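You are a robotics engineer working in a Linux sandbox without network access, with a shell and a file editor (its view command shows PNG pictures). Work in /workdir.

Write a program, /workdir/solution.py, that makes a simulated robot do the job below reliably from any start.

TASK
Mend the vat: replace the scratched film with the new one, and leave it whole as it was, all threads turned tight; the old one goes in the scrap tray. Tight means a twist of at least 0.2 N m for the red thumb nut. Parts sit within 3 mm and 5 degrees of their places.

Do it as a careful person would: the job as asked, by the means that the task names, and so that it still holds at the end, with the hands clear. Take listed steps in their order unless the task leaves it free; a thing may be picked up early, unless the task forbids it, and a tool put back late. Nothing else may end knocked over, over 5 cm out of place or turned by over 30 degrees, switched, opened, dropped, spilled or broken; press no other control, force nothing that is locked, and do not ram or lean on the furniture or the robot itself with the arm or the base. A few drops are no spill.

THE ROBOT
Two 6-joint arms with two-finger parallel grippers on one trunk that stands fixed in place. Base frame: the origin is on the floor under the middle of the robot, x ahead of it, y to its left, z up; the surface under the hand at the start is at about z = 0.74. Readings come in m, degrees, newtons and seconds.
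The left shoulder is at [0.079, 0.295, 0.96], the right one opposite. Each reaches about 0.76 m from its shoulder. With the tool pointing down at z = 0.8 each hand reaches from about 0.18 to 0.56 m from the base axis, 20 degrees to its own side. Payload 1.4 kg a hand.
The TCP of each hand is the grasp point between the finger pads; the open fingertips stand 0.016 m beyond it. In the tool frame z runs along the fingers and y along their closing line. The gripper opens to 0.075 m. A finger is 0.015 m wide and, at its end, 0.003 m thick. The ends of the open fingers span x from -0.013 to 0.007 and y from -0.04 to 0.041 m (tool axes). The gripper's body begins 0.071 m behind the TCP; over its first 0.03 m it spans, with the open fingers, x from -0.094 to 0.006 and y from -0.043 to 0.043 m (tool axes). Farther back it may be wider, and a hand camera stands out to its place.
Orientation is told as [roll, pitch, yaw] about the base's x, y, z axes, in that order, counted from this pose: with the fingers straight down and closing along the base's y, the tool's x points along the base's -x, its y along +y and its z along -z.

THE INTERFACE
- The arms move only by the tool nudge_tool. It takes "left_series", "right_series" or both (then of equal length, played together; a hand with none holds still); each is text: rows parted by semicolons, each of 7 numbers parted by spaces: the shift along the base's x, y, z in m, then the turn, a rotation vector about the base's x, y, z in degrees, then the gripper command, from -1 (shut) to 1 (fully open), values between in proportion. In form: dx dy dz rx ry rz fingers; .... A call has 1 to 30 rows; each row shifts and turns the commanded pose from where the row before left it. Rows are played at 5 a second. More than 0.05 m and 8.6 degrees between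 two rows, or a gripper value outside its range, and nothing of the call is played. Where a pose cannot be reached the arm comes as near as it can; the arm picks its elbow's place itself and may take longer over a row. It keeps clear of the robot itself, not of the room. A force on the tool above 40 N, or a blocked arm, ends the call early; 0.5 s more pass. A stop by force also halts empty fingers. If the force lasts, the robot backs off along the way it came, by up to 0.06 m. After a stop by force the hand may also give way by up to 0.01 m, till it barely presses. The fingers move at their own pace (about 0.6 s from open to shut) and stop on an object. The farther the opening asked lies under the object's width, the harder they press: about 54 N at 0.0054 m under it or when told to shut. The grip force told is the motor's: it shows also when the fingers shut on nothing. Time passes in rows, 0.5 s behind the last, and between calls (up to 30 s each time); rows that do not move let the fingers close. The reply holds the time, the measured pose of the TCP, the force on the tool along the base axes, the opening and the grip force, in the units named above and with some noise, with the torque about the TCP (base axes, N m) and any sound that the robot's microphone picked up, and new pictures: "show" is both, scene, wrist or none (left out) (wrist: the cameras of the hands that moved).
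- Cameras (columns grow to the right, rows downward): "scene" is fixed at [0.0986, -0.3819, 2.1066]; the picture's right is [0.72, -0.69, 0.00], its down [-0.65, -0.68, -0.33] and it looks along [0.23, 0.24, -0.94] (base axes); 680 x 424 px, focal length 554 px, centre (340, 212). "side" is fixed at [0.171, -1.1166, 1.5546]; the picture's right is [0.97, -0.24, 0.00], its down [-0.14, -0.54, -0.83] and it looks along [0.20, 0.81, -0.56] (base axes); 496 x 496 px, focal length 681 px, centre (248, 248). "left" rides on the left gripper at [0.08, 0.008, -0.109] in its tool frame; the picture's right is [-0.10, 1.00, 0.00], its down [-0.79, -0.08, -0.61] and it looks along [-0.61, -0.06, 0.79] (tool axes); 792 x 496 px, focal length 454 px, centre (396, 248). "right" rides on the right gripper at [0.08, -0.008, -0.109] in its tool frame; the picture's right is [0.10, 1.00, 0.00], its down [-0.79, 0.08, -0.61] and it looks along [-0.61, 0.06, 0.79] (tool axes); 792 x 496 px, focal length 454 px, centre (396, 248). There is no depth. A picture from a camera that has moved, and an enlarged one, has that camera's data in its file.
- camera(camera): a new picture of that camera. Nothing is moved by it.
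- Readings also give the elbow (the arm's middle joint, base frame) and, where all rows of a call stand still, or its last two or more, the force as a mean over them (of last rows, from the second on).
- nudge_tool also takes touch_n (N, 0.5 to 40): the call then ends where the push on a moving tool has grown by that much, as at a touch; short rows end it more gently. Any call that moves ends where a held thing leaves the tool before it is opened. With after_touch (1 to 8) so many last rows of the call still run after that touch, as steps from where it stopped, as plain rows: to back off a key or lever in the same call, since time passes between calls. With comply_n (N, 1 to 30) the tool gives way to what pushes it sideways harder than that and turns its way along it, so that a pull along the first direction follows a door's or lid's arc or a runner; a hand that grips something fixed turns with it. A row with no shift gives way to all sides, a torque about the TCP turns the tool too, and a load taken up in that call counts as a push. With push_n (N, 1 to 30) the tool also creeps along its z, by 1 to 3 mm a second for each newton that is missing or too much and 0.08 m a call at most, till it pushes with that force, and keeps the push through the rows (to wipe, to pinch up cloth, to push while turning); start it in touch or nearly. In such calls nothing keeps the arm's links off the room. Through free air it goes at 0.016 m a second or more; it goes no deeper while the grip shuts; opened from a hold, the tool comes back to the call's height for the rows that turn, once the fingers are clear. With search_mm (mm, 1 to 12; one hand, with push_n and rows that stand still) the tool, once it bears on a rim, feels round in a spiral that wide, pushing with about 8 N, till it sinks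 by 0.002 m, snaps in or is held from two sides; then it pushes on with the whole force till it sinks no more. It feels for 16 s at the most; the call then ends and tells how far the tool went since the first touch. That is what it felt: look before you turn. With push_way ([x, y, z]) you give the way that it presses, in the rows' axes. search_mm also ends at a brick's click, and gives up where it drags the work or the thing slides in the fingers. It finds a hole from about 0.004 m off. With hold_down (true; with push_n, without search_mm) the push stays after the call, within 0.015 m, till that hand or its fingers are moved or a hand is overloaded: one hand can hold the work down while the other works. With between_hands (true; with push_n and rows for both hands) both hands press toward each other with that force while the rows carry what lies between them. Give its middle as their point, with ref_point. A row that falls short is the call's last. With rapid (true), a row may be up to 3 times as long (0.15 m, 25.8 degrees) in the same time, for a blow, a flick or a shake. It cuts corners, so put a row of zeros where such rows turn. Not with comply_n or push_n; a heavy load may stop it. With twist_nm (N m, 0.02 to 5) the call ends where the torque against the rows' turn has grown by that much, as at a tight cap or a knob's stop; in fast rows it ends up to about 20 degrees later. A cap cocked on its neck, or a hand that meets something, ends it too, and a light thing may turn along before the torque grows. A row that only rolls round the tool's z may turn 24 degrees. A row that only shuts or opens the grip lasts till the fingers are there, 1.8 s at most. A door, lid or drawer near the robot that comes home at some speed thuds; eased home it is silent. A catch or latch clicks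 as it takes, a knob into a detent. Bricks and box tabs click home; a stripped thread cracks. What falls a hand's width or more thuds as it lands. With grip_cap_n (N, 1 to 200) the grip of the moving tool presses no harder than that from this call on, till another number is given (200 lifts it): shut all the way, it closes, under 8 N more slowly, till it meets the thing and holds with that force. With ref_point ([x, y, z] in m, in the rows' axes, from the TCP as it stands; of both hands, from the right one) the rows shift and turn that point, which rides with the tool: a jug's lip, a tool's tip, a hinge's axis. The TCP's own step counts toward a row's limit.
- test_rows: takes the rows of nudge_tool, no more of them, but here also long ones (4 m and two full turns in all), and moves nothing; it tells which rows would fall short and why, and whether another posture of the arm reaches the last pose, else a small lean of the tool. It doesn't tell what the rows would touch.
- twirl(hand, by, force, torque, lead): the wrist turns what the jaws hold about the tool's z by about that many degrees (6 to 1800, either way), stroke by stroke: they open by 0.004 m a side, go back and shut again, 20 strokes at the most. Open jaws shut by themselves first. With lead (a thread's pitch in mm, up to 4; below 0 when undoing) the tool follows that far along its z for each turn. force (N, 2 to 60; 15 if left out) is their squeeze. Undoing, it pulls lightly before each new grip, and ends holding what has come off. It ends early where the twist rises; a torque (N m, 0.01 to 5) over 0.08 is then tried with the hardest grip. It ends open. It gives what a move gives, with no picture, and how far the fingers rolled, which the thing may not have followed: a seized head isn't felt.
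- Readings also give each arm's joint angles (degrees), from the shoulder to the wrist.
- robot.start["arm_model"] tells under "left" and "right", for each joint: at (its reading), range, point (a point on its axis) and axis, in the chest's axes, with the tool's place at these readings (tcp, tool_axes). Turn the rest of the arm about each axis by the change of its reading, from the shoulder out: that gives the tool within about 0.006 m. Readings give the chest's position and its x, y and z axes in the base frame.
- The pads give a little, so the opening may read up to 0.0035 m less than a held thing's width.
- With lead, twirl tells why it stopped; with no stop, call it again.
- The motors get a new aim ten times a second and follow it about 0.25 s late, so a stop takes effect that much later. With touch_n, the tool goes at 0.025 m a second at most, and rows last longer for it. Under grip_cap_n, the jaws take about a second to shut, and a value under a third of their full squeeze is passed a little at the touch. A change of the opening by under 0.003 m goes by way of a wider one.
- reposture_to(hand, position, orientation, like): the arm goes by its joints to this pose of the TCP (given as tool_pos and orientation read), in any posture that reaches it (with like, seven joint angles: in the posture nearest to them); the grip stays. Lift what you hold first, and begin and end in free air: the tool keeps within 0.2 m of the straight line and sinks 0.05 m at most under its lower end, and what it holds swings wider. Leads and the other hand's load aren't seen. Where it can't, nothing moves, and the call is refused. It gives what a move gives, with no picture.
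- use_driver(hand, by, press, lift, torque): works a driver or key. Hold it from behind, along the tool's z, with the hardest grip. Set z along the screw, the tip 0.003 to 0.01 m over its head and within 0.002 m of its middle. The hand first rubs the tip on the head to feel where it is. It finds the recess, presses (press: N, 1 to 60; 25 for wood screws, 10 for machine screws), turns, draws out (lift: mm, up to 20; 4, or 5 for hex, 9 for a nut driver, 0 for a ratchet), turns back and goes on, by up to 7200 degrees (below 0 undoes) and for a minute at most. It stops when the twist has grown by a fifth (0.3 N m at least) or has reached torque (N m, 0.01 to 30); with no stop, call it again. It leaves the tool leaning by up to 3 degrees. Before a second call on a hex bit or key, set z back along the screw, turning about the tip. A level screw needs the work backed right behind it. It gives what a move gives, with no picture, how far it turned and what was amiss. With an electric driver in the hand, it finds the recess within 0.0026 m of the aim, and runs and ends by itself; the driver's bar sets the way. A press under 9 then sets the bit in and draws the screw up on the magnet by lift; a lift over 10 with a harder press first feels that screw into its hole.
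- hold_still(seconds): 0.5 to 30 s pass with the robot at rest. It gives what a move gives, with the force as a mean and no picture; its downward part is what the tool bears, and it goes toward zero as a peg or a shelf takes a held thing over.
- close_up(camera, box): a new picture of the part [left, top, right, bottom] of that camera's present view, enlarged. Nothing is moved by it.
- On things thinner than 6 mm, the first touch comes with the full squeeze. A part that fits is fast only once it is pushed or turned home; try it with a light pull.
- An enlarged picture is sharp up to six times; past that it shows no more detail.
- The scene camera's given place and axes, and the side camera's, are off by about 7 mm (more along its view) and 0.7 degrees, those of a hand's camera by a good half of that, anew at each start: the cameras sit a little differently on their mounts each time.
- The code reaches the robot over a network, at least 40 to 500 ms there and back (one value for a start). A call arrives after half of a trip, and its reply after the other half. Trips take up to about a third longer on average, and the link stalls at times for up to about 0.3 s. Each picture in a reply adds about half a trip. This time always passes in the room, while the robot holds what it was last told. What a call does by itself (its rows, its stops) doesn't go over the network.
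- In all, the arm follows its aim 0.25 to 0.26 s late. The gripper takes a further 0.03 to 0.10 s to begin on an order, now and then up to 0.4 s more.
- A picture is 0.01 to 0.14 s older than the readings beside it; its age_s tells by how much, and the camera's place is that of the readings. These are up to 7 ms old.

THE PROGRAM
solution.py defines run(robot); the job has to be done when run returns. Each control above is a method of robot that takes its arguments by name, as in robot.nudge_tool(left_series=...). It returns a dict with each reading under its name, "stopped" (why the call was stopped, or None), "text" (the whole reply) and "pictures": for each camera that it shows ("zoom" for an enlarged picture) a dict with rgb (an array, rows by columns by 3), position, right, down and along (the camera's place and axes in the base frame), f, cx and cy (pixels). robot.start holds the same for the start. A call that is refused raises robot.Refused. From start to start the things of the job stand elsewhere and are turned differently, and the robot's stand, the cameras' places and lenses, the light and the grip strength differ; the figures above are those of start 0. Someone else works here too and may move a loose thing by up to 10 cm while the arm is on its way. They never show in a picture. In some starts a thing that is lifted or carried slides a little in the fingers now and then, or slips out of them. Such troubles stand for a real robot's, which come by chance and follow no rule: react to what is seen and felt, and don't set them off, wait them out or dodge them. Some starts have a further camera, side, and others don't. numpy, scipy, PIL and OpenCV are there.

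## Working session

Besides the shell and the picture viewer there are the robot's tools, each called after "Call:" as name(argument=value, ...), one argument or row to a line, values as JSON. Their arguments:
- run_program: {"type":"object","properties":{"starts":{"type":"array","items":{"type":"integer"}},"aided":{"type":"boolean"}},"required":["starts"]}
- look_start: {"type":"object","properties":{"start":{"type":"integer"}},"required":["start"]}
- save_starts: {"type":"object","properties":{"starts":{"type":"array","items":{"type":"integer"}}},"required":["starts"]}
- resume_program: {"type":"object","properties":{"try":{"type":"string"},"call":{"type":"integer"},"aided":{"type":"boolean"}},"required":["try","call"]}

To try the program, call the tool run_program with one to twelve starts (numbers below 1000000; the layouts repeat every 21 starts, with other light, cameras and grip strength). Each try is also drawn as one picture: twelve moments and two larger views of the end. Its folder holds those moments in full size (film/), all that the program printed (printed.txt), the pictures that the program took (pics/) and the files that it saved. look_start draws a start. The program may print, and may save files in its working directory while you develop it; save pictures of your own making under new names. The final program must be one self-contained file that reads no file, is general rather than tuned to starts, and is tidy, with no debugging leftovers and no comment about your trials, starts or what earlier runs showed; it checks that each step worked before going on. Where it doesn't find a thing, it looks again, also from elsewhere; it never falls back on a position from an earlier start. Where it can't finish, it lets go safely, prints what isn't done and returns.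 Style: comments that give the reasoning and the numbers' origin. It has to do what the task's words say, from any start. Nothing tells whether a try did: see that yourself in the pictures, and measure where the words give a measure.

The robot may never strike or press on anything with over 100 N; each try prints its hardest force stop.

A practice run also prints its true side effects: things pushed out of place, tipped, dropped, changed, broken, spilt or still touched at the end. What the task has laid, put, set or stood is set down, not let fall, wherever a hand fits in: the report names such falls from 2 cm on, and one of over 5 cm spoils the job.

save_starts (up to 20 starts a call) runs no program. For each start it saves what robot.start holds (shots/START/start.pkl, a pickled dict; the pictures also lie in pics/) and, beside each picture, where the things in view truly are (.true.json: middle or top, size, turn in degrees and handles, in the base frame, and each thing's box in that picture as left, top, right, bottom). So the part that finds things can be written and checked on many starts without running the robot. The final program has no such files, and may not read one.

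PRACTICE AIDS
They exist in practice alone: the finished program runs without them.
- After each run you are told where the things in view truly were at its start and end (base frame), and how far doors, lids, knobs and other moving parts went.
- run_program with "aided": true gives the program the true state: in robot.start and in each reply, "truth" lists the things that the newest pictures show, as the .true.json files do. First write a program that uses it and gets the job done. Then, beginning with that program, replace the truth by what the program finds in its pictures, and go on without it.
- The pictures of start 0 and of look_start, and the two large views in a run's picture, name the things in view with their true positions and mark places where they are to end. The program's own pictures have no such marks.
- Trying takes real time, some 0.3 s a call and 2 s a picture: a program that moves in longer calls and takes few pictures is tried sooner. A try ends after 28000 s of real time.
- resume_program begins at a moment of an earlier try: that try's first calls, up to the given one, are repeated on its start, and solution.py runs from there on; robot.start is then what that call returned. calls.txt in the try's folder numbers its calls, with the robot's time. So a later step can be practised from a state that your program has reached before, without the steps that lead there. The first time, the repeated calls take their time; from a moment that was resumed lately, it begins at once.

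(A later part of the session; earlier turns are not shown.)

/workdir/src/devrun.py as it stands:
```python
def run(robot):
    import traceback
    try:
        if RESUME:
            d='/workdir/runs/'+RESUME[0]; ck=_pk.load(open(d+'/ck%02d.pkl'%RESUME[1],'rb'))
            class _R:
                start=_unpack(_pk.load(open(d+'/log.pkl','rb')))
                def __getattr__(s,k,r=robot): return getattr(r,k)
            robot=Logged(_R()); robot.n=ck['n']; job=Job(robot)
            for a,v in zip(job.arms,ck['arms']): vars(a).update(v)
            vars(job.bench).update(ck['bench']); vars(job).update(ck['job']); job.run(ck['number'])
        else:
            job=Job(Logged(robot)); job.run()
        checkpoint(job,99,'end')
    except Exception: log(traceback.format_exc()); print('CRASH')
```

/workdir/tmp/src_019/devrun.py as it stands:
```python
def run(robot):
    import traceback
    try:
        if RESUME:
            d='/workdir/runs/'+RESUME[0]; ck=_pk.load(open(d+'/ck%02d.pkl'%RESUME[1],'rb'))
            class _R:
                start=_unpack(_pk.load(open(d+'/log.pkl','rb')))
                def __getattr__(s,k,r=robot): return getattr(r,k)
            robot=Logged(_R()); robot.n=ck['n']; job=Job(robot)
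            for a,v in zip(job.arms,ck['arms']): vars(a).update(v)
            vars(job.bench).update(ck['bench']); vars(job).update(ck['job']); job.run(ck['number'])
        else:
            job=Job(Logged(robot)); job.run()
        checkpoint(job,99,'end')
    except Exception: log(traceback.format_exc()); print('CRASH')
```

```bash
        self.bench.note("base", levelled(seen) if tilt_of(seen) < 1.5 else seen)


E
python3 - <<'E'
from ed import *
sub('a_','''def raised(''','''def slid(matrix, goal):
    """A pose moved level to where another one is, keeping its own height and tilt."""
    return advanced(matrix, difference(goal, matrix) * (1, 1, 0, 0, 0, 1))


def raised(''')
between('e_','    def scene(','    def points(','''    def scene(self, name, place):
        """All things and both hands as a scene with one thing at a pose, and its company as the group."""
        with self.supposing(name, place):
            things = self.things()
        hands = [(hand_shape(arm.opening), arm.place) for arm in self.arms]
        names = [thing[0] for thing in things]
        return [thing[1:] for thing in things] + hands, [names.index(part) for part in self.company(name)]

''')
# ---- job
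between('g_','def spiral(','class Turner','''# A hole finds its stud from about 2 mm off, and sight is good to about 1 mm. The arm is too
# soft to rub a thing round on the studs, so after two misses it is set down beside the aim.
PECKS = [shift(x * MM, y * MM) for x, y in
         ((0, 0), (0, 0), (2, 0), (-2, 0), (0, 2), (0, -2), (2.5, 2.5), (-2.5, -2.5), (2.5, -2.5), (-2.5, 2.5))]


''')
sub('g_','''gentle at both ends


# A hole''','''gentle at both ends

# A hole''')
sub('g_','''        self.undone = dict.fromkeys(NUTS, 0.0)  # turns
''','''        self.undone = dict.fromkeys(NUTS, 0.0)  # turns
        self.lost = set()                       # what has to be sought before going on
''')
between('g_','    def persist(','    def fetch(','''    def persist(self, title, step, *arguments):
        for attempt in range(8):
            try:
                if attempt:
                    self.let_go()
                    self.look_round()
                step(*arguments)
                return True
            except Trouble as trouble:
                print(f"Could not {title} this time: {trouble}.")
                log('TROUBLE', title, trouble)
                if isinstance(trouble, Lost):
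                    self.lost.add(trouble.name)
        return False

    # --- Getting back to a known state

    def let_go(self):
        """Set down what is carried, and take both hands away."""
        for arm in sorted(self.arms, key=lambda arm: arm.held is not None):
            if arm.held and arm.opening < SHAPES[arm.held].width / 2:
                self.lost.add(self.bench.company(arm.held)[0])
            elif arm.held:
                self.lay_down(arm)
            if arm.grip == 0:
                self.release(arm)
            arm.withdraw()

    def look_round(self):
        bench = self.bench
        for name in sorted(self.lost):
            if name != "base":
                bench.take_off(name)
            self.eyes.seek_by_hand(name)
            self.lost.remove(name)
            if bench.is_next_on_stack(name):
                bench.put_on(name)
        self.eyes.survey(*(name for name, place in bench.places.items()
                           if name not in bench.stack[1:] and bench.room(name, [place])[0] > 0))

    # --- Taking and putting

    def other(self, arm):
        return self.arms[arm is self.arms[0]]

    def take(self, arm, name, grip, width=None):
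        """Look at a thing from just over the grip, go down and shut the fingers on it."""
        width, places = width or SHAPES[name].width, self.bench.places
        arm.travel(backed_off(places[name] @ grip, 0.05), width + PLAY)
        if self.eyes.see(arm.look(), name) > 0.01:
            arm.move(backed_off(places[name] @ grip, 0.05))
            self.eyes.see(arm.look(), name)
        goal = places[name] @ grip
        arm.move(backed_off(goal, 0.022))
        arm.settle(goal, 0.8 * MM)
        before = arm.place
        arm.set_grip(0, grip_cap_n=200)
        state(arm, 'took ' + name)
        if abs(arm.opening - width) > 4 * MM:
            raise Trouble(f"the fingers missed the {name}")
        # Shutting centres the thing between the fingers.
        return shift(y=-(inverse(before) @ goal)[1, 3]) @ inverse(before) @ places[name]

    def pick_up(self, arm, name, grip):
        arm.load = self.take(arm, name, grip)
        arm.held = name

    def move_load(self, arm, *places, stride=0.02):
        """Move the carried thing through these poses of its own."""
        arm.burden = sum(WEIGHTS[part] for part in self.bench.company(arm.held))
        try:
            arm.move(*(place @ inverse(arm.load) for place in places), stride=stride)
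        finally:
            self.bench.note(arm.held, arm.place @ arm.load)
        state(arm, 'moved ' + arm.held)
        if arm.opening < SHAPES[arm.held].width / 2:
            raise Trouble(f"the {arm.held} slipped from the fingers")

    def carry(self, arm, target):
        """Lift the carried thing, and bring it over a target."""
        rise, across = self.bench.way(arm.held, arm.goal @ arm.load, target)
        self.move_load(arm, *rise, stride=8 * MM)
        self.move_load(arm, *across)

    def set_down(self, arm, target):
        """Lower the carried thing till it rests, and let go. The soft arm takes up the last 2 mm."""
        name = arm.held
        self.move_load(arm, shift(z=8 * MM) @ target, shift(z=-2 * MM) @ target, stride=6 * MM)
        if self.bench.places[name][2, 3] > target[2, 3] + 6 * MM:
            raise Trouble(f"something lies under the {name}")
        self.release(arm)
        if tilt_of(target) > 5:
            raise Lost(name)
        self.bench.note(name, levelled(target, target[2, 3]))
        self.eyes.see(arm.look(), name)

    def release(self, arm):
        """Let the thing bear its own weight, open the fingers, and lift them clear."""
        if arm.burden:
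            arm.burden = 0.0
            arm.send([arm.wanted])
        arm.held = None
        arm.set_grip(arm.opening + PLAY)
        arm.trim = np.zeros(6)
        arm.move(backed_off(arm.place, 0.05), stride=0.012)

    def lay_down(self, arm, user=None):
        """Put the carried thing on a free spot of the table close by, handy for the arm that uses it next."""
        bench, name, start, user = self.bench, arm.held, arm.place @ arm.load, user or arm
        points, grip = bench.points(bench.company(name)), inverse(arm.load)
        spots = bench.free_spots(name, yaw_of(start) + np.array(turns_of(name, 30, 30)),
                                 lambda spot: apart(spot, start) + 2 * max(0, abs(user.distance(spot) - 0.35) - 0.05))
        if name in NUTS:
            attitude = pose((tool_at((0, 0, 0), 0, righting_lean(arm.load)) @ arm.load)[:3, :3])
            spots = [lying(*spot[:2, 3], arm.bearing(spot) + swing, TABLE - lowest(name, attitude)) @ attitude
                     for spot in spots[:300] for swing in (0, 60, -60)]
        elif name in bench.stack:
            spots = [spot @ SEATS[name] for spot in spots]
        for spot in spots[:900]:
            if bench.allows(arm, [spot @ grip], SHAPES[name].width + PLAY, points):
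                rise, across = bench.way(name, start, spot)
                if arm.can_follow([place @ grip for place in (rise[-1], *across[::-2][::-1], spot, shift(-0.015) @ spot)]):
                    self.carry(arm, spot)
                    self.set_down(arm, spot)
                    return
        self.lower_blindly(arm)

    def lower_blindly(self, arm):
        """For want of a free spot, rest the carried thing on whatever is under it."""
        name = arm.held
        while arm.place[2, 3] < arm.goal[2, 3] + 5 * MM:
            self.move_load(arm, shift(z=-6 * MM) @ arm.goal @ arm.load)
        self.release(arm)
        raise Lost(self.bench.company(name)[0])

''')
sub('g_','''        bench.stack = [part for part in bench.stack if part != name]
        self.carry''','''        bench.take_off(name)
        self.carry''')
sub('e_','''        before = dict(self.places)
        self.note(name, place)
        try:
            yield
        finally:
            self.places = before
''','''        before, self.places = self.places, dict(self.places)
        self.note(name, place)
        try:
            yield
        finally:
            self.places = before
''')
sub('e_','''    def things(self''','''    def take_off(self, name):
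        self.stack = [part for part in self.stack if part != name]

    def put_on(self, name):
        self.stack = [*self.stack, name]
        self.places[name] = self.seat(name)

    @property
    def stack_height(self):
        return sum(SHAPES[part].height for part in self.stack if part not in NUTS)

    def is_next_on_stack(self, name):
        """Whether a part that counts as loose lies on its seat, as it may after a fall."""
        return (name in SEATS and name not in self.stack and abs(SEATS[name][2, 3] - self.stack_height) < MM
                and norm((self.places[name] - self.seat(name))[:3, 3]) < 6 * MM and tilt_of(self.places[name]) < 2)

    def things(self''')
sub('e_','''            base = self.places["base"]
            covered = sum(SHAPES[part].height for part in self.stack if part not in NUTS)
''','''            base, covered = self.places["base"], self.stack_height
''')
sub('g_','path, "wall", 2 * TAB_HALF','path, 2 * TAB_HALF')
sub('g_','if tilt_of(start) < 1.3 and','if tilt_of(start) < 1 and')
sub('g_','''        if name not in bench.stack and bench.room(name, [start])[0] > 0:''','''        if bench.lies_apart(name, 0):''')
sub('e_','''    def free_spots(''','''    def lies_apart(self, name, room):
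        """Whether a thing lies flat on the table with this much room round it."""
        place = self.places[name]
        return (name not in self.stack and tilt_of(place) < 1 and place[2, 3] < TABLE + 2 * MM
                and self.room(name, [place])[0] > room)

    def free_spots(''')
sub('g_','''        self.eyes.see(self.eyes.see_load(arm), "tray")
''','''        picture = self.eyes.see_load(arm)
        with contextlib.suppress(Lost):  # the milky film often hides the tray, whose rim would then be felt
            self.eyes.see(picture, "tray")
''')
between('g_','    def put_on(','    # --- The nuts','''    def put_on(self, name):
        """Thread a frame onto both studs and lower it to its seat."""
        bench = self.bench
        if name in bench.stack:
            return
        arm, _ = self.fetch(name, [bench.seat(name)])
        if not any(self.thread_on(arm, peck) for peck in PECKS):
            raise Trouble(f"the {name} does not go onto the studs")
        self.release(arm)
        bench.put_on(name)
        picture = arm.look()
        self.eyes.see(picture, "base")
        self.eyes.see_part(picture, name, bench.seat(name), slack_of(1, 0.5, 0.2, 0.5))

    def thread_on(self, arm, peck):
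        """Try once to lower the carried frame along the studs. Tells whether it got to its seat."""
        name = arm.held
        self.eyes.see(self.eyes.see_load(arm), "base")
        seat = self.bench.seat(name)
        drop = STUD_TOP - SEATS[name][2, 3] - (WALL - WALL_TAB if name == "wall" else 0.0)
        self.touch_down(arm, seat @ peck @ shift(z=drop), 8 * MM)
        for level in (drop - 8 * MM, max(drop - 0.02, 0), -2 * MM):
            # From here on the studs guide the frame, and the arm stays where they hold it.
            self.move_load(arm, slid(shift(z=level) @ seat, arm.place @ arm.load), stride=5 * MM)
            holes = apply(inverse(seat) @ arm.place @ arm.load, [(STUD_X, 0, 0), (-STUD_X, 0, 0)])
            log('   holes', round(level * 1000), (holes - [(STUD_X, 0, 0), (-STUD_X, 0, 0)]) * 1000)
            if holes[:, 2].max() > level + 5 * MM:
                self.move_load(arm, slid(shift(z=drop + CLEARANCE) @ seat, arm.place @ arm.load), stride=5 * MM)
                return False
        return True

    def touch_down(self, arm, resting, depth):
        """Aim the carried thing just over the studs' ends and go slowly down. Each mm that it
        falls short presses with about 0.3 N."""
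        arm.settle(shift(z=4 * MM) @ resting @ inverse(arm.load), 0.6 * MM)
        self.move_load(arm, shift(z=-depth) @ resting, stride=2 * MM)

''')
sub('g_','place = self.eyes.see_alone(picture, nut, rise @','place = self.eyes.see_part(picture, nut, rise @')
sub('g_','place = self.eyes.see_alone(picture, nut, self.bench.seat','place = self.eyes.see_part(picture, nut, self.bench.seat')
sub('g_','''        bench, holder, nut = self.bench, self.other(arm), arm.side + " nut"
        if nut not in bench.stack:
            return
        self.hold_vat(holder)''','''        nut = arm.side + " nut"
        if nut in self.bench.stack:
            self.unscrew(arm, nut)
        self.make_handy(arm, nut)

    def unscrew(self, arm, nut):
        holder = self.other(arm)
        self.hold_vat(holder)''')
between('g_','        bench.stack.remove(nut)','    def screw_nut_on','''        self.bench.take_off(nut)
        arm.held, arm.load = nut, inverse(NUT_GRIP)
        self.move_load(arm, *(shift(z=0.02) @ turner.nut_at(yaw, 0) for yaw in (turner.high, 0)))
        self.lay_down(arm)
        self.release(holder)

    def nut_grip(self, arm, nut):
        """A grip on a loose nut that is clear of its neighbours, or None."""
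        place, points = self.bench.places[nut], self.bench.points([nut])
        return next((grip for grip in nut_grips(arm, place)
                     if self.bench.allows(arm, [place @ grip], 2 * NUT_RADIUS + PLAY, points)
                     and arm.can_follow(arm.route(shift(-6 * MM) @ place @ grip, 30))), None)

    def make_handy(self, user, nut):
        """See to it that a loose nut stands upright on the table, where its arm gets at it."""
        if self.bench.lies_apart(nut, 5 * MM) and self.nut_grip(user, nut) is not None:
            return
        for arm in (user, self.other(user)):
            self.other(arm).withdraw()
            grip = self.nut_grip(arm, nut)
            if grip is not None:
                self.pick_up(arm, nut, grip)
                self.lay_down(arm, user)
                return
        raise Trouble(f"neither hand gets at the {nut}")

    def start_nut(self, arm, nut):
        """Set a nut on its stud and turn it till the thread has caught."""
        bench = self.bench
        turner, grip = Turner(arm, bench.seat(nut)), self.nut_grip(arm, nut)
        if grip is None:
            raise Trouble(f"the other hand is in the way to the {nut}")
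        self.pick_up(arm, nut, grip)
        resting = (STUD_TOP - SEATS[nut][2, 3]) / PITCH  # on the stud's end, in turns
        # A nut is the same all round, so its yaw may as well be the hand's.
        arm.load = arm.load @ turn(z=-yaw_of(NUT_GRIP @ arm.load))
        self.carry(arm, turner.nut_at(0, 0))
        for peck in PECKS:
            self.move_load(arm, *(shift(z=0.01) @ turner.nut_at(yaw, resting) for yaw in (0, turner.high)))
            self.eyes.see(self.eyes.see_load(arm), "base")
            turner.centre(peck @ bench.seat(nut))
            self.touch_down(arm, turner.nut_at(turner.high, resting), 7 * MM)
            log('   nut at', ((arm.place @ arm.load)[:3, 3] - turner.seat[:3, 3]) * 1000)
            self.move_load(arm, *(turner.nut_at(yaw, THREAD - 4) for yaw in np.linspace(turner.high, turner.low, 30)))
            if not self.comes_off(arm):
                arm.held, arm.burden = None, 0.0
                bench.put_on(nut)
                self.undone[nut] = THREAD - (turner.high - turner.low) / 360
                return turner
            self.move_load(arm, shift(z=0.01) @ turner.nut_at(turner.low, resting))
        raise Trouble(f"the {nut} does not catch")

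''')
sub('g_','''        self.hold_vat(holder)
        turner = self.grip_seated_nut(arm, nut) if''','''        if nut not in self.bench.stack:
            self.make_handy(arm, nut)
        self.hold_vat(holder)
        turner = self.grip_seated_nut(arm, nut) if''')
# mock: compliance under load, lasting twist
sub('mock.py',"            q=np.clip(a.q,c-FRICTION_LAG","            if a.held and not a.fixed: c=c-(6.7 if s.whole(a.held) else WEIGHTS[a.held])*a.levers(c,a.load[:3,3])/STIFFNESS\n            q=np.clip(a.q,c-FRICTION_LAG")
sub('mock.py',"a.tz=.6 if u<0 else","a.tz=.6 if u<.002 and d<.002 else")
E
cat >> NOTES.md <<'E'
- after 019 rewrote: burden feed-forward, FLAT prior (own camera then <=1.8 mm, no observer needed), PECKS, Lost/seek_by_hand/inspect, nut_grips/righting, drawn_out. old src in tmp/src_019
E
cat > mk_all.sh <<'E'
#!/bin/bash
cd /workdir; printf "%s\n" "$@" | xargs -P2 -I{} sh -c 'timeout 280 python3 mock.py {} 2>&1 | tail -4 | cut -c1-200 | uniq -c; grep -E "MOCK" tmp/mock{}/out.txt | cut -c1-30 | sort | uniq -c | head -4'
E
chmod +x mk_all.sh; ./mk_all.sh 2 13
```

```text
      1 The vat is mended.
      1 2 t 1036 cpu 46 tests 34 ['base', 'new film', 'ring', 'wall'] {'left nut': np.float64(4.2478437680099685e-05), 'right nut': np.float64(3.1194024495404294e-05)} home [-14.   6.   0.] tray 1
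      2 MOCK NEAR ring
      6 MOCK NEAR wall
      1 The vat is mended.
      1 13 t 1022 cpu 48 tests 36 ['base', 'new film', 'ring', 'wall'] {'left nut': np.float64(3.203247872320958e-05), 'right nut': np.float64(2.1603765732278488e-05)} home [-8. -3. -0.] tray 4
     45 MOCK BLOCKED other arm
      8 MOCK NEAR old film
      1 MOCK NEAR ring
      3 MOCK NEAR wall
```

```bash
cd /workdir && ls && wc -l src/* && cat mk.sh mk_all.sh
```

```text
__pycache__
dev.py
ed.py
mk.sh
mk_all.sh
mock.py
montage.py
pics
runs
shots
solution.py
src
start0
tmp
   119 src/a_geom.py
   219 src/b_shapes.py
   219 src/c_vision.py
   292 src/d_arm.py
    54 src/devlog.py
    15 src/devrun.py
   259 src/e_bench.py
    45 src/exp_base.py
   208 src/f_eyes.py
   549 src/g_job.py
    42 src/kin0.py
   109 src/vis0.py
  2130 total
#!/bin/bash
# build the development version: [CAP=seconds,troubles] ./mk.sh [run_folder step]
cd /workdir; (cat src/[a-z]_*.py src/devlog.py src/devrun.py; echo "CAP=[${CAP:-3600,5}]"; if [ -n "$1" ]; then echo "RESUME=('$1',$2)"; else echo "RESUME=None"; fi) > solution.py; python3 -m py_compile solution.py
#!/bin/bash
cd /workdir; printf "%s\n" "$@" | xargs -P2 -I{} sh -c 'timeout 280 python3 mock.py {} 2>&1 | tail -4 | cut -c1-200 | uniq -c; grep -E "MOCK" tmp/mock{}/out.txt | cut -c1-30 | sort | uniq -c | head -4'
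```

```bash
cd /workdir && cat src/g_job.py
```

```text
# ----------------------------------------------------------------------------
# The job
# ----------------------------------------------------------------------------

PITCH = 1 * MM  # the studs are M6
THREAD = 6.0    # turns from where a nut catches to where it is tight
TIGHT = 0.42    # N m as read: the 0.2 asked for, with room for the wrist's friction and noise
SWINGS = ((-100, 100), (-90, 90), (-100, 60), (-60, 100), (-60, 60), (-100, 20), (-20, 100), (-35, 35))
EASING = np.cumsum([0.5] + [1] * 7 + [0.5]) / 8  # a stroke in nine rows, gentle at both ends

# A hole finds its stud from about 2 mm off, and sight is good to about 1 mm. The arm is too
# soft to rub a thing round on the studs, so after two misses it is set down beside the aim.
PECKS = [shift(x * MM, y * MM) for x, y in
         ((0, 0), (0, 0), (2, 0), (-2, 0), (0, 2), (0, -2), (2.5, 2.5), (-2.5, -2.5), (2.5, -2.5), (-2.5, 2.5))]


class Turner:
    """An arm that turns a nut on its stud in strokes. Its yaws count from the arm's bearing."""

    def __init__(self, arm, seat):
        self.arm = arm
        self.centre(seat)
        for self.low, self.high in SWINGS:
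            sweep = [self.at(yaw, 0) for yaw in np.linspace(self.low, self.high, 11)]
            if arm.reaches(*sweep) and arm.can_follow(arm.route(sweep[0], 30) + sweep):
                return
        raise Trouble(f"the {arm.side} hand has no room to turn the nut")

    def centre(self, seat):
        self.seat = lying(*seat[:2, 3], self.arm.bearing(seat), seat[2, 3])

    def nut_at(self, yaw, turns):
        """The nut's pose when it is undone by so many turns."""
        return self.seat @ shift(z=turns * PITCH) @ turn(z=yaw)

    def at(self, yaw, turns):
        return self.nut_at(yaw, np.clip(turns, 0, THREAD + 0.5)) @ NUT_GRIP

    def sweep(self, end, turns, rise=0.0):
        start = wrapped(yaw_of(self.arm.goal @ DOWN) - yaw_of(self.seat))
        return [self.at(start + (end - start) * share, turns + rise * share) for share in EASING]

    def regrip(self, yaw, turns, anchor=False, force=200):
        """Open, swing back round the nut and take it anew."""
        arm = self.arm
        arm.follow([arm.goal] * 2 + self.sweep(yaw, turns), [2 * NUT_RADIUS + 10 * MM] * 11, rapid=True)
        state(arm, 'open')
        if anchor:
            arm.anchor()
        arm.set_grip(0, grip_cap_n=force)
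        if arm.opening < 1.5 * NUT_RADIUS:
            raise Trouble("the nut is not between the fingers")


class Job:
    """The steps of mending the vat. Each can be begun again after a mishap."""

    def __init__(self, robot):
        self.arms = [Arm(robot, "left"), Arm(robot, "right")]
        self.bench = Bench(self.arms)
        self.eyes = Eyes(robot, self.bench)
        self.home = None                        # where the vat stood
        self.undone = dict.fromkeys(NUTS, 0.0)  # turns
        self.lost = set()                       # what has to be sought before going on

    def steps(self):
        left, right = self.arms
        return [("find the things", self.find_things),
                ("bring the vat in reach of both hands", self.bring_vat_in_reach),
                ("measure the left arm", self.eyes.calibrate, left, True),
                ("measure the right arm", self.eyes.calibrate, right, True),
                ("take off the left nut", self.take_nut_off, left),
                ("take off the right nut", self.take_nut_off, right),
                ("take off the wall", self.put_aside, "wall"),
                ("take off the sealing ring", self.put_aside, "ring"),
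                ("put the old film in the tray", self.scrap_old_film),
                ("put on the new film", self.put_on, "new film"),
                ("put on the sealing ring", self.put_on, "ring"),
                ("put on the wall", self.put_on, "wall"),
                ("screw the left nut tight", self.screw_nut_on, left),
                ("screw the right nut tight", self.screw_nut_on, right),
                ("put the vat back", self.put_vat_back),
                ("check the result", self.check_result)]

    def run(self, first=0):
        steps = self.steps()
        for number, (title, *step) in list(enumerate(steps))[first:]:
            checkpoint(self, number, title)
            if not self.persist(title, *step):
                with contextlib.suppress(Trouble):
                    self.let_go()
                print("Not done:", "; ".join(title for title, *_ in steps[number:]))
                return
        print("The vat is mended.")

    def persist(self, title, step, *arguments):
        for attempt in range(8):
            try:
                if attempt:
                    self.let_go()
                    self.look_round()
                step(*arguments)
                return True
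            except Trouble as trouble:
                print(f"Could not {title} this time: {trouble}.")
                log('TROUBLE', title, trouble)
                if isinstance(trouble, Lost):
                    self.lost.add(trouble.name)
        return False

    # --- Getting back to a known state

    def let_go(self):
        """Set down what is carried, and take both hands away."""
        for arm in sorted(self.arms, key=lambda arm: arm.held is not None):
            if arm.held and arm.opening < SHAPES[arm.held].width / 2:
                self.lost.add(self.bench.company(arm.held)[0])
            elif arm.held:
                self.lay_down(arm)
            if arm.grip == 0:
                self.release(arm)
            arm.withdraw()

    def look_round(self):
        bench = self.bench
        for name in sorted(self.lost):
            if name != "base":
                bench.take_off(name)
            self.eyes.seek_by_hand(name)
            self.lost.remove(name)
            if bench.is_next_on_stack(name):
                bench.put_on(name)
        self.eyes.survey(*(name for name, place in bench.places.items()
                           if name not in bench.stack[1:] and bench.room(name, [place])[0] > 0))

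    # --- Taking and putting

    def other(self, arm):
        return self.arms[arm is self.arms[0]]

    def take(self, arm, name, grip, width=None):
        """Look at a thing from just over the grip, go down and shut the fingers on it."""
        width, places = width or SHAPES[name].width, self.bench.places
        arm.travel(backed_off(places[name] @ grip, 0.05), width + PLAY)
        if self.eyes.see(arm.look(), name) > 0.01:
            arm.move(backed_off(places[name] @ grip, 0.05))
            self.eyes.see(arm.look(), name)
        goal = places[name] @ grip
        arm.move(backed_off(goal, 0.022))
        arm.settle(goal, 0.8 * MM)
        before = arm.place
        arm.set_grip(0, grip_cap_n=200)
        state(arm, 'took ' + name)
        if abs(arm.opening - width) > 4 * MM:
            raise Trouble(f"the fingers missed the {name}")
        # Shutting centres the thing between the fingers.
        return shift(y=-(inverse(before) @ goal)[1, 3]) @ inverse(before) @ places[name]

    def pick_up(self, arm, name, grip):
        arm.load = self.take(arm, name, grip)
        arm.held = name

    def move_load(self, arm, *places, stride=0.02):
        """Move the carried thing through these poses of its own."""
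        arm.burden = sum(WEIGHTS[part] for part in self.bench.company(arm.held))
        try:
            arm.move(*(place @ inverse(arm.load) for place in places), stride=stride)
        finally:
            self.bench.note(arm.held, arm.place @ arm.load)
        state(arm, 'moved ' + arm.held)
        if arm.opening < SHAPES[arm.held].width / 2:
            raise Trouble(f"the {arm.held} slipped from the fingers")

    def carry(self, arm, target):
        """Lift the carried thing, and bring it over a target."""
        rise, across = self.bench.way(arm.held, arm.goal @ arm.load, target)
        self.move_load(arm, *rise, stride=8 * MM)
        self.move_load(arm, *across)

    def set_down(self, arm, target):
        """Lower the carried thing till it rests, and let go. The soft arm takes up the last 2 mm."""
        name = arm.held
        self.move_load(arm, shift(z=8 * MM) @ target, shift(z=-2 * MM) @ target, stride=6 * MM)
        if self.bench.places[name][2, 3] > target[2, 3] + 6 * MM:
            raise Trouble(f"something lies under the {name}")
        self.release(arm)
        if tilt_of(target) > 5:
            raise Lost(name)
        self.bench.note(name, levelled(target, target[2, 3]))
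        self.eyes.see(arm.look(), name)

    def release(self, arm):
        """Let the thing bear its own weight, open the fingers, and lift them clear."""
        if arm.burden:
            arm.burden = 0.0
            arm.send([arm.wanted])
        arm.held = None
        arm.set_grip(arm.opening + PLAY)
        arm.trim = np.zeros(6)
        arm.move(backed_off(arm.place, 0.05), stride=0.012)

    def lay_down(self, arm, user=None):
        """Put the carried thing on a free spot of the table close by, handy for the arm that uses it next."""
        bench, name, start, user = self.bench, arm.held, arm.place @ arm.load, user or arm
        points, grip = bench.points(bench.company(name)), inverse(arm.load)
        spots = bench.free_spots(name, yaw_of(start) + np.array(turns_of(name, 30, 30)),
                                 lambda spot: apart(spot, start) + 2 * max(0, abs(user.distance(spot) - 0.35) - 0.05))
        if name in NUTS:
            attitude = pose((tool_at((0, 0, 0), 0, righting_lean(arm.load)) @ arm.load)[:3, :3])
            spots = [lying(*spot[:2, 3], arm.bearing(spot) + swing, TABLE - lowest(name, attitude)) @ attitude
                     for spot in spots[:300] for swing in (0, 60, -60)]
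        elif name in bench.stack:
            spots = [spot @ SEATS[name] for spot in spots]
        for spot in spots[:900]:
            if bench.allows(arm, [spot @ grip], SHAPES[name].width + PLAY, points):
                rise, across = bench.way(name, start, spot)
                if arm.can_follow([place @ grip for place in (rise[-1], *across[::-2][::-1], spot, shift(-0.015) @ spot)]):
                    self.carry(arm, spot)
                    self.set_down(arm, spot)
                    return
        self.lower_blindly(arm)

    def lower_blindly(self, arm):
        """For want of a free spot, rest the carried thing on whatever is under it."""
        name = arm.held
        while arm.place[2, 3] < arm.goal[2, 3] + 5 * MM:
            self.move_load(arm, shift(z=-6 * MM) @ arm.goal @ arm.load)
        self.release(arm)
        raise Lost(self.bench.company(name)[0])

    def fetch(self, name, targets):
        """Bring a frame over the best of some targets, by way of the table if no one grip suits both ends."""
        bench = self.bench
        for arm in self.arms:
            arm.withdraw()
        with bench.apart_from_stack(name):
            plan = bench.plan(name, targets)
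            stop = None if plan else self.stopover(name, targets)
        arm, grip, target = plan or stop
        self.pick_up(arm, name, grip)
        bench.take_off(name)
        self.carry(arm, target)
        if plan:
            return arm, target
        self.set_down(arm, target)
        return self.fetch(name, targets)

    def stopover(self, name, targets):
        bench, start = self.bench, self.bench.places[name]
        for spot in bench.free_spots(name, yaw_of(start) + np.array(turns_of(name, 60, 20)),
                                     lambda spot: apart(spot, start) + apart(spot, targets[0]))[:300:3]:
            with bench.supposing(name, spot):
                onward = bench.plan(name, targets)
            plan = onward and bench.plan(name, [spot])
            if plan:
                return plan
        raise Trouble(f"no grip takes the {name} to its place")

    # --- The vat as a whole

    def find_things(self):
        self.eyes.survey("base", "tray", "new film")
        self.bench.chart([self.eyes.first, self.eyes.overview()])
        self.home = levelled(self.bench.places["base"])
        nearer, farther = sorted(self.arms, key=lambda arm: arm.distance(self.home))
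        self.eyes.calibrate(nearer, False)
        farther.errors[FOOT] = nearer.errors[FOOT]  # mostly the scene camera's error, so the same for both

    def workable(self, place):
        """Whether with the vat here each hand can turn its nut, and hold the vat for the other."""
        points = self.bench.points(self.bench.stack)
        for arm in self.arms:
            seat = place @ SEATS[arm.side + " nut"]
            nut = lying(*seat[:2, 3], arm.bearing(seat), seat[2, 3]) @ shift(0.01)
            for path in ([place @ SEATS["wall"] @ tab_grip(arm)], [nut @ turn(z=yaw) @ NUT_GRIP for yaw in (-90, 0, 90)]):
                if not self.bench.allows(arm, path, 2 * TAB_HALF + PLAY, points):
                    return False
        return True

    def films_can_be_swapped(self, place):
        """Whether with the vat here one grip takes each film all the way."""
        bench = self.bench
        with bench.supposing("base", place), bench.apart_from_stack(*bench.stack[1:]):
            bench.places = {name: bench.places[name] for name in ("base", "old film", "new film", "tray")}
            return bench.plan("old film", bench.tray_spots()) and bench.plan("new film", [bench.seat("new film")])

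    def bring_vat_in_reach(self):
        """Move the vat to where both hands work on it with ease, unless it stands flat at such a place."""
        bench = self.bench
        start = bench.places["base"]

        def strain(place):
            stretches = [arm.distance(place @ SEATS[arm.side + " nut"]) for arm in self.arms]
            return sum(abs(stretch - 0.41) for stretch in stretches) + abs(yaw_of(place) + 90) / 500

        if tilt_of(start) < 1 and self.workable(start) and self.films_can_be_swapped(start):
            return
        spots = bench.free_spots("base", range(-120, -29, 10), lambda spot: strain(spot) + 0.4 * apart(spot, start))
        for choosy in (True, False):
            for spot in itertools.islice(filter(self.workable, spots), 60):
                if (not choosy or self.films_can_be_swapped(spot)) and self.move_vat([spot]):
                    return
        if not self.workable(start):
            raise Trouble("there is no place where both hands reach the vat")

    def move_vat(self, spots):
        plan = self.bench.plan("wall", [spot @ SEATS["wall"] for spot in spots],
                               [arm for arm in self.arms if arm.measured])
        if plan:
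            arm, grip, target = plan
            log('move vat', arm.side, target[:2, 3] * 1000, yaw_of(target))
            self.other(arm).withdraw()
            self.pick_up(arm, "wall", grip)
            self.carry(arm, target)
            self.set_down(arm, target)
        return plan is not None

    def put_vat_back(self):
        """Back to where it stood, or as near to that as leaves it clear of other things."""
        spots = [shift(x, y) @ self.home for x in (0, -0.015, 0.015) for y in (0, -0.015, 0.015)]
        place = self.bench.places["base"]
        if apart(place, self.home) > 0.01 or abs(wrapped(yaw_of(place) - yaw_of(self.home))) > 5:
            for arm in self.arms:
                arm.withdraw()
            if not self.move_vat([spot for spot, room in zip(spots, self.bench.room("base", spots)) if room > 0]):
                raise Trouble("the vat's place is taken")

    def check_result(self):
        self.eyes.survey("base", "tray", "old film")
        self.scrap_old_film()
        for arm in self.arms:
            arm.withdraw()

    # --- The frames

    def put_aside(self, name):
        """Lift a frame off the studs and lay it on the table; if room is short, the ring goes on the wall."""
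        bench = self.bench
        start = bench.places[name]
        if bench.lies_apart(name, 0):
            return
        with bench.apart_from_stack(name):
            spots = bench.free_spots(name, yaw_of(start) + np.array(turns_of(name, 45, 15)), lambda spot: (
                apart(spot, start) + abs(wrapped(yaw_of(spot) - yaw_of(start))) / 600
                + min(abs(arm.distance(spot) - 0.4) for arm in self.arms)))[:120:4]
        if name == "ring":
            spots.append(levelled(bench.places["wall"], TABLE + WALL))
        arm, spot = self.fetch(name, spots)
        picture = self.eyes.see_load(arm)
        if spot[2, 3] > TABLE + PLATE:
            self.eyes.see(picture, "wall")
            spot = bench.places["wall"] @ shift(z=WALL)
        self.set_down(arm, spot)

    def old_film_is_in_tray(self):
        inside = inverse(self.bench.places["tray"]) @ self.bench.places["old film"]
        return tilt_of(inside) < 3 and (abs(apply(inside, footprint("old film"))[:, :2]) < TRAY_HALF).all()

    def scrap_old_film(self):
        if self.old_film_is_in_tray():
            return
        self.eyes.survey("tray")
        arm, planned = self.fetch("old film", self.bench.tray_spots())
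        picture = self.eyes.see_load(arm)
        with contextlib.suppress(Lost):  # the milky film often hides the tray, whose rim would then be felt
            self.eyes.see(picture, "tray")
        self.set_down(arm, min(self.bench.tray_spots(), key=lambda spot: norm(difference(spot, planned))))
        if not self.old_film_is_in_tray():
            raise Trouble("the old film does not lie flat in the tray")

    def put_on(self, name):
        """Thread a frame onto both studs and lower it to its seat."""
        bench = self.bench
        if name in bench.stack:
            return
        arm, _ = self.fetch(name, [bench.seat(name)])
        if not any(self.thread_on(arm, peck) for peck in PECKS):
            raise Trouble(f"the {name} does not go onto the studs")
        self.release(arm)
        bench.put_on(name)
        picture = arm.look()
        self.eyes.see(picture, "base")
        self.eyes.see_part(picture, name, bench.seat(name), slack_of(1, 0.5, 0.2, 0.5))

    def thread_on(self, arm, peck):
        """Try once to lower the carried frame along the studs. Tells whether it got to its seat."""
        name = arm.held
        self.eyes.see(self.eyes.see_load(arm), "base")
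        seat = self.bench.seat(name)
        drop = STUD_TOP - SEATS[name][2, 3] - (WALL - WALL_TAB if name == "wall" else 0.0)
        self.touch_down(arm, seat @ peck @ shift(z=drop), 8 * MM)
        for level in (drop - 8 * MM, max(drop - 0.02, 0), -2 * MM):
            # From here on the studs guide the frame, and the arm stays where they hold it.
            self.move_load(arm, slid(shift(z=level) @ seat, arm.place @ arm.load), stride=5 * MM)
            holes = apply(inverse(seat) @ arm.place @ arm.load, [(STUD_X, 0, 0), (-STUD_X, 0, 0)])
            log('   holes', round(level * 1000), (holes - [(STUD_X, 0, 0), (-STUD_X, 0, 0)]) * 1000)
            if holes[:, 2].max() > level + 5 * MM:
                self.move_load(arm, slid(shift(z=drop + CLEARANCE) @ seat, arm.place @ arm.load), stride=5 * MM)
                return False
        return True

    def touch_down(self, arm, resting, depth):
        """Aim the carried thing just over the studs' ends and go slowly down. Each mm that it
        falls short presses with about 0.3 N."""
        arm.settle(shift(z=4 * MM) @ resting @ inverse(arm.load), 0.6 * MM)
        self.move_load(arm, shift(z=-depth) @ resting, stride=2 * MM)

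    # --- The nuts

    def hold_vat(self, arm):
        """Hold the vat by a tab: it is so light that it would turn along with a nut."""
        self.other(arm).withdraw()
        self.take(arm, "wall", tab_grip(arm), 2 * TAB_HALF)

    def grip_seated_nut(self, arm, nut):
        """Look at a nut on its stud, and bring the open fingers round it."""
        turner = Turner(arm, self.bench.seat(nut))
        arm.travel(shift(z=0.03) @ turner.at(0, 0), 2 * NUT_RADIUS + 10 * MM)
        picture = arm.look()
        self.eyes.see(picture, "base")
        rise = shift(z=min(self.undone[nut], THREAD + 0.5) * PITCH)
        place = self.eyes.see_part(picture, nut, rise @ self.bench.seat(nut), slack_of(1, 0.2, 0.1, 0.1))
        turner.centre(inverse(rise) @ place)
        arm.settle(turner.at(0, self.undone[nut]), 1.5 * MM)
        return turner

    def comes_off(self, arm):
        """Whether the held nut follows a light pull."""
        before, goal = arm.place[2, 3], arm.goal
        arm.move(raised(goal, before + 8 * MM), stride=2.5 * MM)
        state(arm, 'pull %.1f' % ((arm.place[2, 3] - before) * 1000))
        if arm.place[2, 3] > before + 4 * MM:
            return True
        arm.move(raised(goal, before), stride=4 * MM)
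        return False

    def take_nut_off(self, arm):
        nut = arm.side + " nut"
        if nut in self.bench.stack:
            self.unscrew(arm, nut)
        self.make_handy(arm, nut)

    def unscrew(self, arm, nut):
        holder = self.other(arm)
        self.hold_vat(holder)
        turner = self.grip_seated_nut(arm, nut)
        stroke = (turner.high - turner.low) / 360
        for number in range(int(1.6 * THREAD / stroke)):
            turner.regrip(turner.low, self.undone[nut], anchor=number % 3 == 2)
            arm.follow(turner.sweep(turner.high, self.undone[nut], stroke), rapid=True)
            self.undone[nut] += stroke
            state(arm, 'undone %.2f' % self.undone[nut])
            if self.undone[nut] > THREAD + 0.4 and self.comes_off(arm):
                break
        else:
            raise Trouble(f"the {nut} does not come off")
        self.bench.take_off(nut)
        arm.held, arm.load = nut, inverse(NUT_GRIP)
        self.move_load(arm, *(shift(z=0.02) @ turner.nut_at(yaw, 0) for yaw in (turner.high, 0)))
        self.lay_down(arm)
        self.release(holder)

    def nut_grip(self, arm, nut):
        """A grip on a loose nut that is clear of its neighbours, or None."""
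        place, points = self.bench.places[nut], self.bench.points([nut])
        return next((grip for grip in nut_grips(arm, place)
                     if self.bench.allows(arm, [place @ grip], 2 * NUT_RADIUS + PLAY, points)
                     and arm.can_follow(arm.route(shift(-6 * MM) @ place @ grip, 30))), None)

    def make_handy(self, user, nut):
        """See to it that a loose nut stands upright on the table, where its arm gets at it."""
        if self.bench.lies_apart(nut, 5 * MM) and self.nut_grip(user, nut) is not None:
            return
        for arm in (user, self.other(user)):
            self.other(arm).withdraw()
            grip = self.nut_grip(arm, nut)
            if grip is not None:
                self.pick_up(arm, nut, grip)
                self.lay_down(arm, user)
                return
        raise Trouble(f"neither hand gets at the {nut}")

    def start_nut(self, arm, nut):
        """Set a nut on its stud and turn it till the thread has caught."""
        bench = self.bench
        turner, grip = Turner(arm, bench.seat(nut)), self.nut_grip(arm, nut)
        if grip is None:
            raise Trouble(f"the other hand is in the way to the {nut}")
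        self.pick_up(arm, nut, grip)
        resting = (STUD_TOP - SEATS[nut][2, 3]) / PITCH  # on the stud's end, in turns
        # A nut is the same all round, so its yaw may as well be the hand's.
        arm.load = arm.load @ turn(z=-yaw_of(NUT_GRIP @ arm.load))
        self.carry(arm, turner.nut_at(0, 0))
        for peck in PECKS:
            self.move_load(arm, *(shift(z=0.01) @ turner.nut_at(yaw, resting) for yaw in (0, turner.high)))
            self.eyes.see(self.eyes.see_load(arm), "base")
            turner.centre(peck @ bench.seat(nut))
            self.touch_down(arm, turner.nut_at(turner.high, resting), 7 * MM)
            log('   nut at', ((arm.place @ arm.load)[:3, 3] - turner.seat[:3, 3]) * 1000)
            self.move_load(arm, *(turner.nut_at(yaw, THREAD - 4) for yaw in np.linspace(turner.high, turner.low, 30)))
            if not self.comes_off(arm):
                arm.held, arm.burden = None, 0.0
                bench.put_on(nut)
                self.undone[nut] = THREAD - (turner.high - turner.low) / 360
                return turner
            self.move_load(arm, shift(z=0.01) @ turner.nut_at(turner.low, resting))
        raise Trouble(f"the {nut} does not catch")

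    def screw_nut_on(self, arm):
        """Run a nut down with a light grip, which slips sooner than it strips the thread, then tighten it."""
        holder, nut = self.other(arm), arm.side + " nut"
        if nut not in self.bench.stack:
            self.make_handy(arm, nut)
        self.hold_vat(holder)
        turner = self.grip_seated_nut(arm, nut) if nut in self.bench.stack else self.start_nut(arm, nut)
        stroke = (turner.high - turner.low) / 360
        for number in range(int(2 * THREAD / stroke)):
            turner.regrip(turner.high, self.undone[nut], anchor=number % 3 == 0, force=25)
            ran = arm.follow(turner.sweep(turner.low, self.undone[nut], -stroke), rapid=True, twist_nm=0.15)
            self.undone[nut] -= stroke * ran
            state(arm, 'undone %.2f' % self.undone[nut])
            if (not ran or self.undone[nut] < -0.3) and self.tighten(turner):
                break
        else:
            raise Trouble(f"the {nut} does not come tight")
        self.undone[nut] = 0.0
        self.release(arm)
        picture = arm.look()
        self.eyes.see(picture, "base")
        place = self.eyes.see_part(picture, nut, self.bench.seat(nut), slack_of(0.5, 3, 0.1, 0.1))
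        if place[2, 3] > self.bench.seat(nut)[2, 3] + 2.5 * MM:
            raise Trouble(f"the {nut} is stuck short of the wall")
        self.release(holder)

    def tighten(self, turner):
        """Turn on in small steps with the full grip. Tells whether the twist came up to tight."""
        arm = turner.arm
        middle = (turner.low + turner.high) / 2
        turner.regrip(middle + 28, 0)
        for yaw in middle + np.arange(24, -29, -4):
            arm.follow([turner.at(yaw, 0)])
            state(arm, 'tighten')
            if arm.twist > TIGHT:
                return True
        return False


def run(robot):
    Job(robot).run()
```

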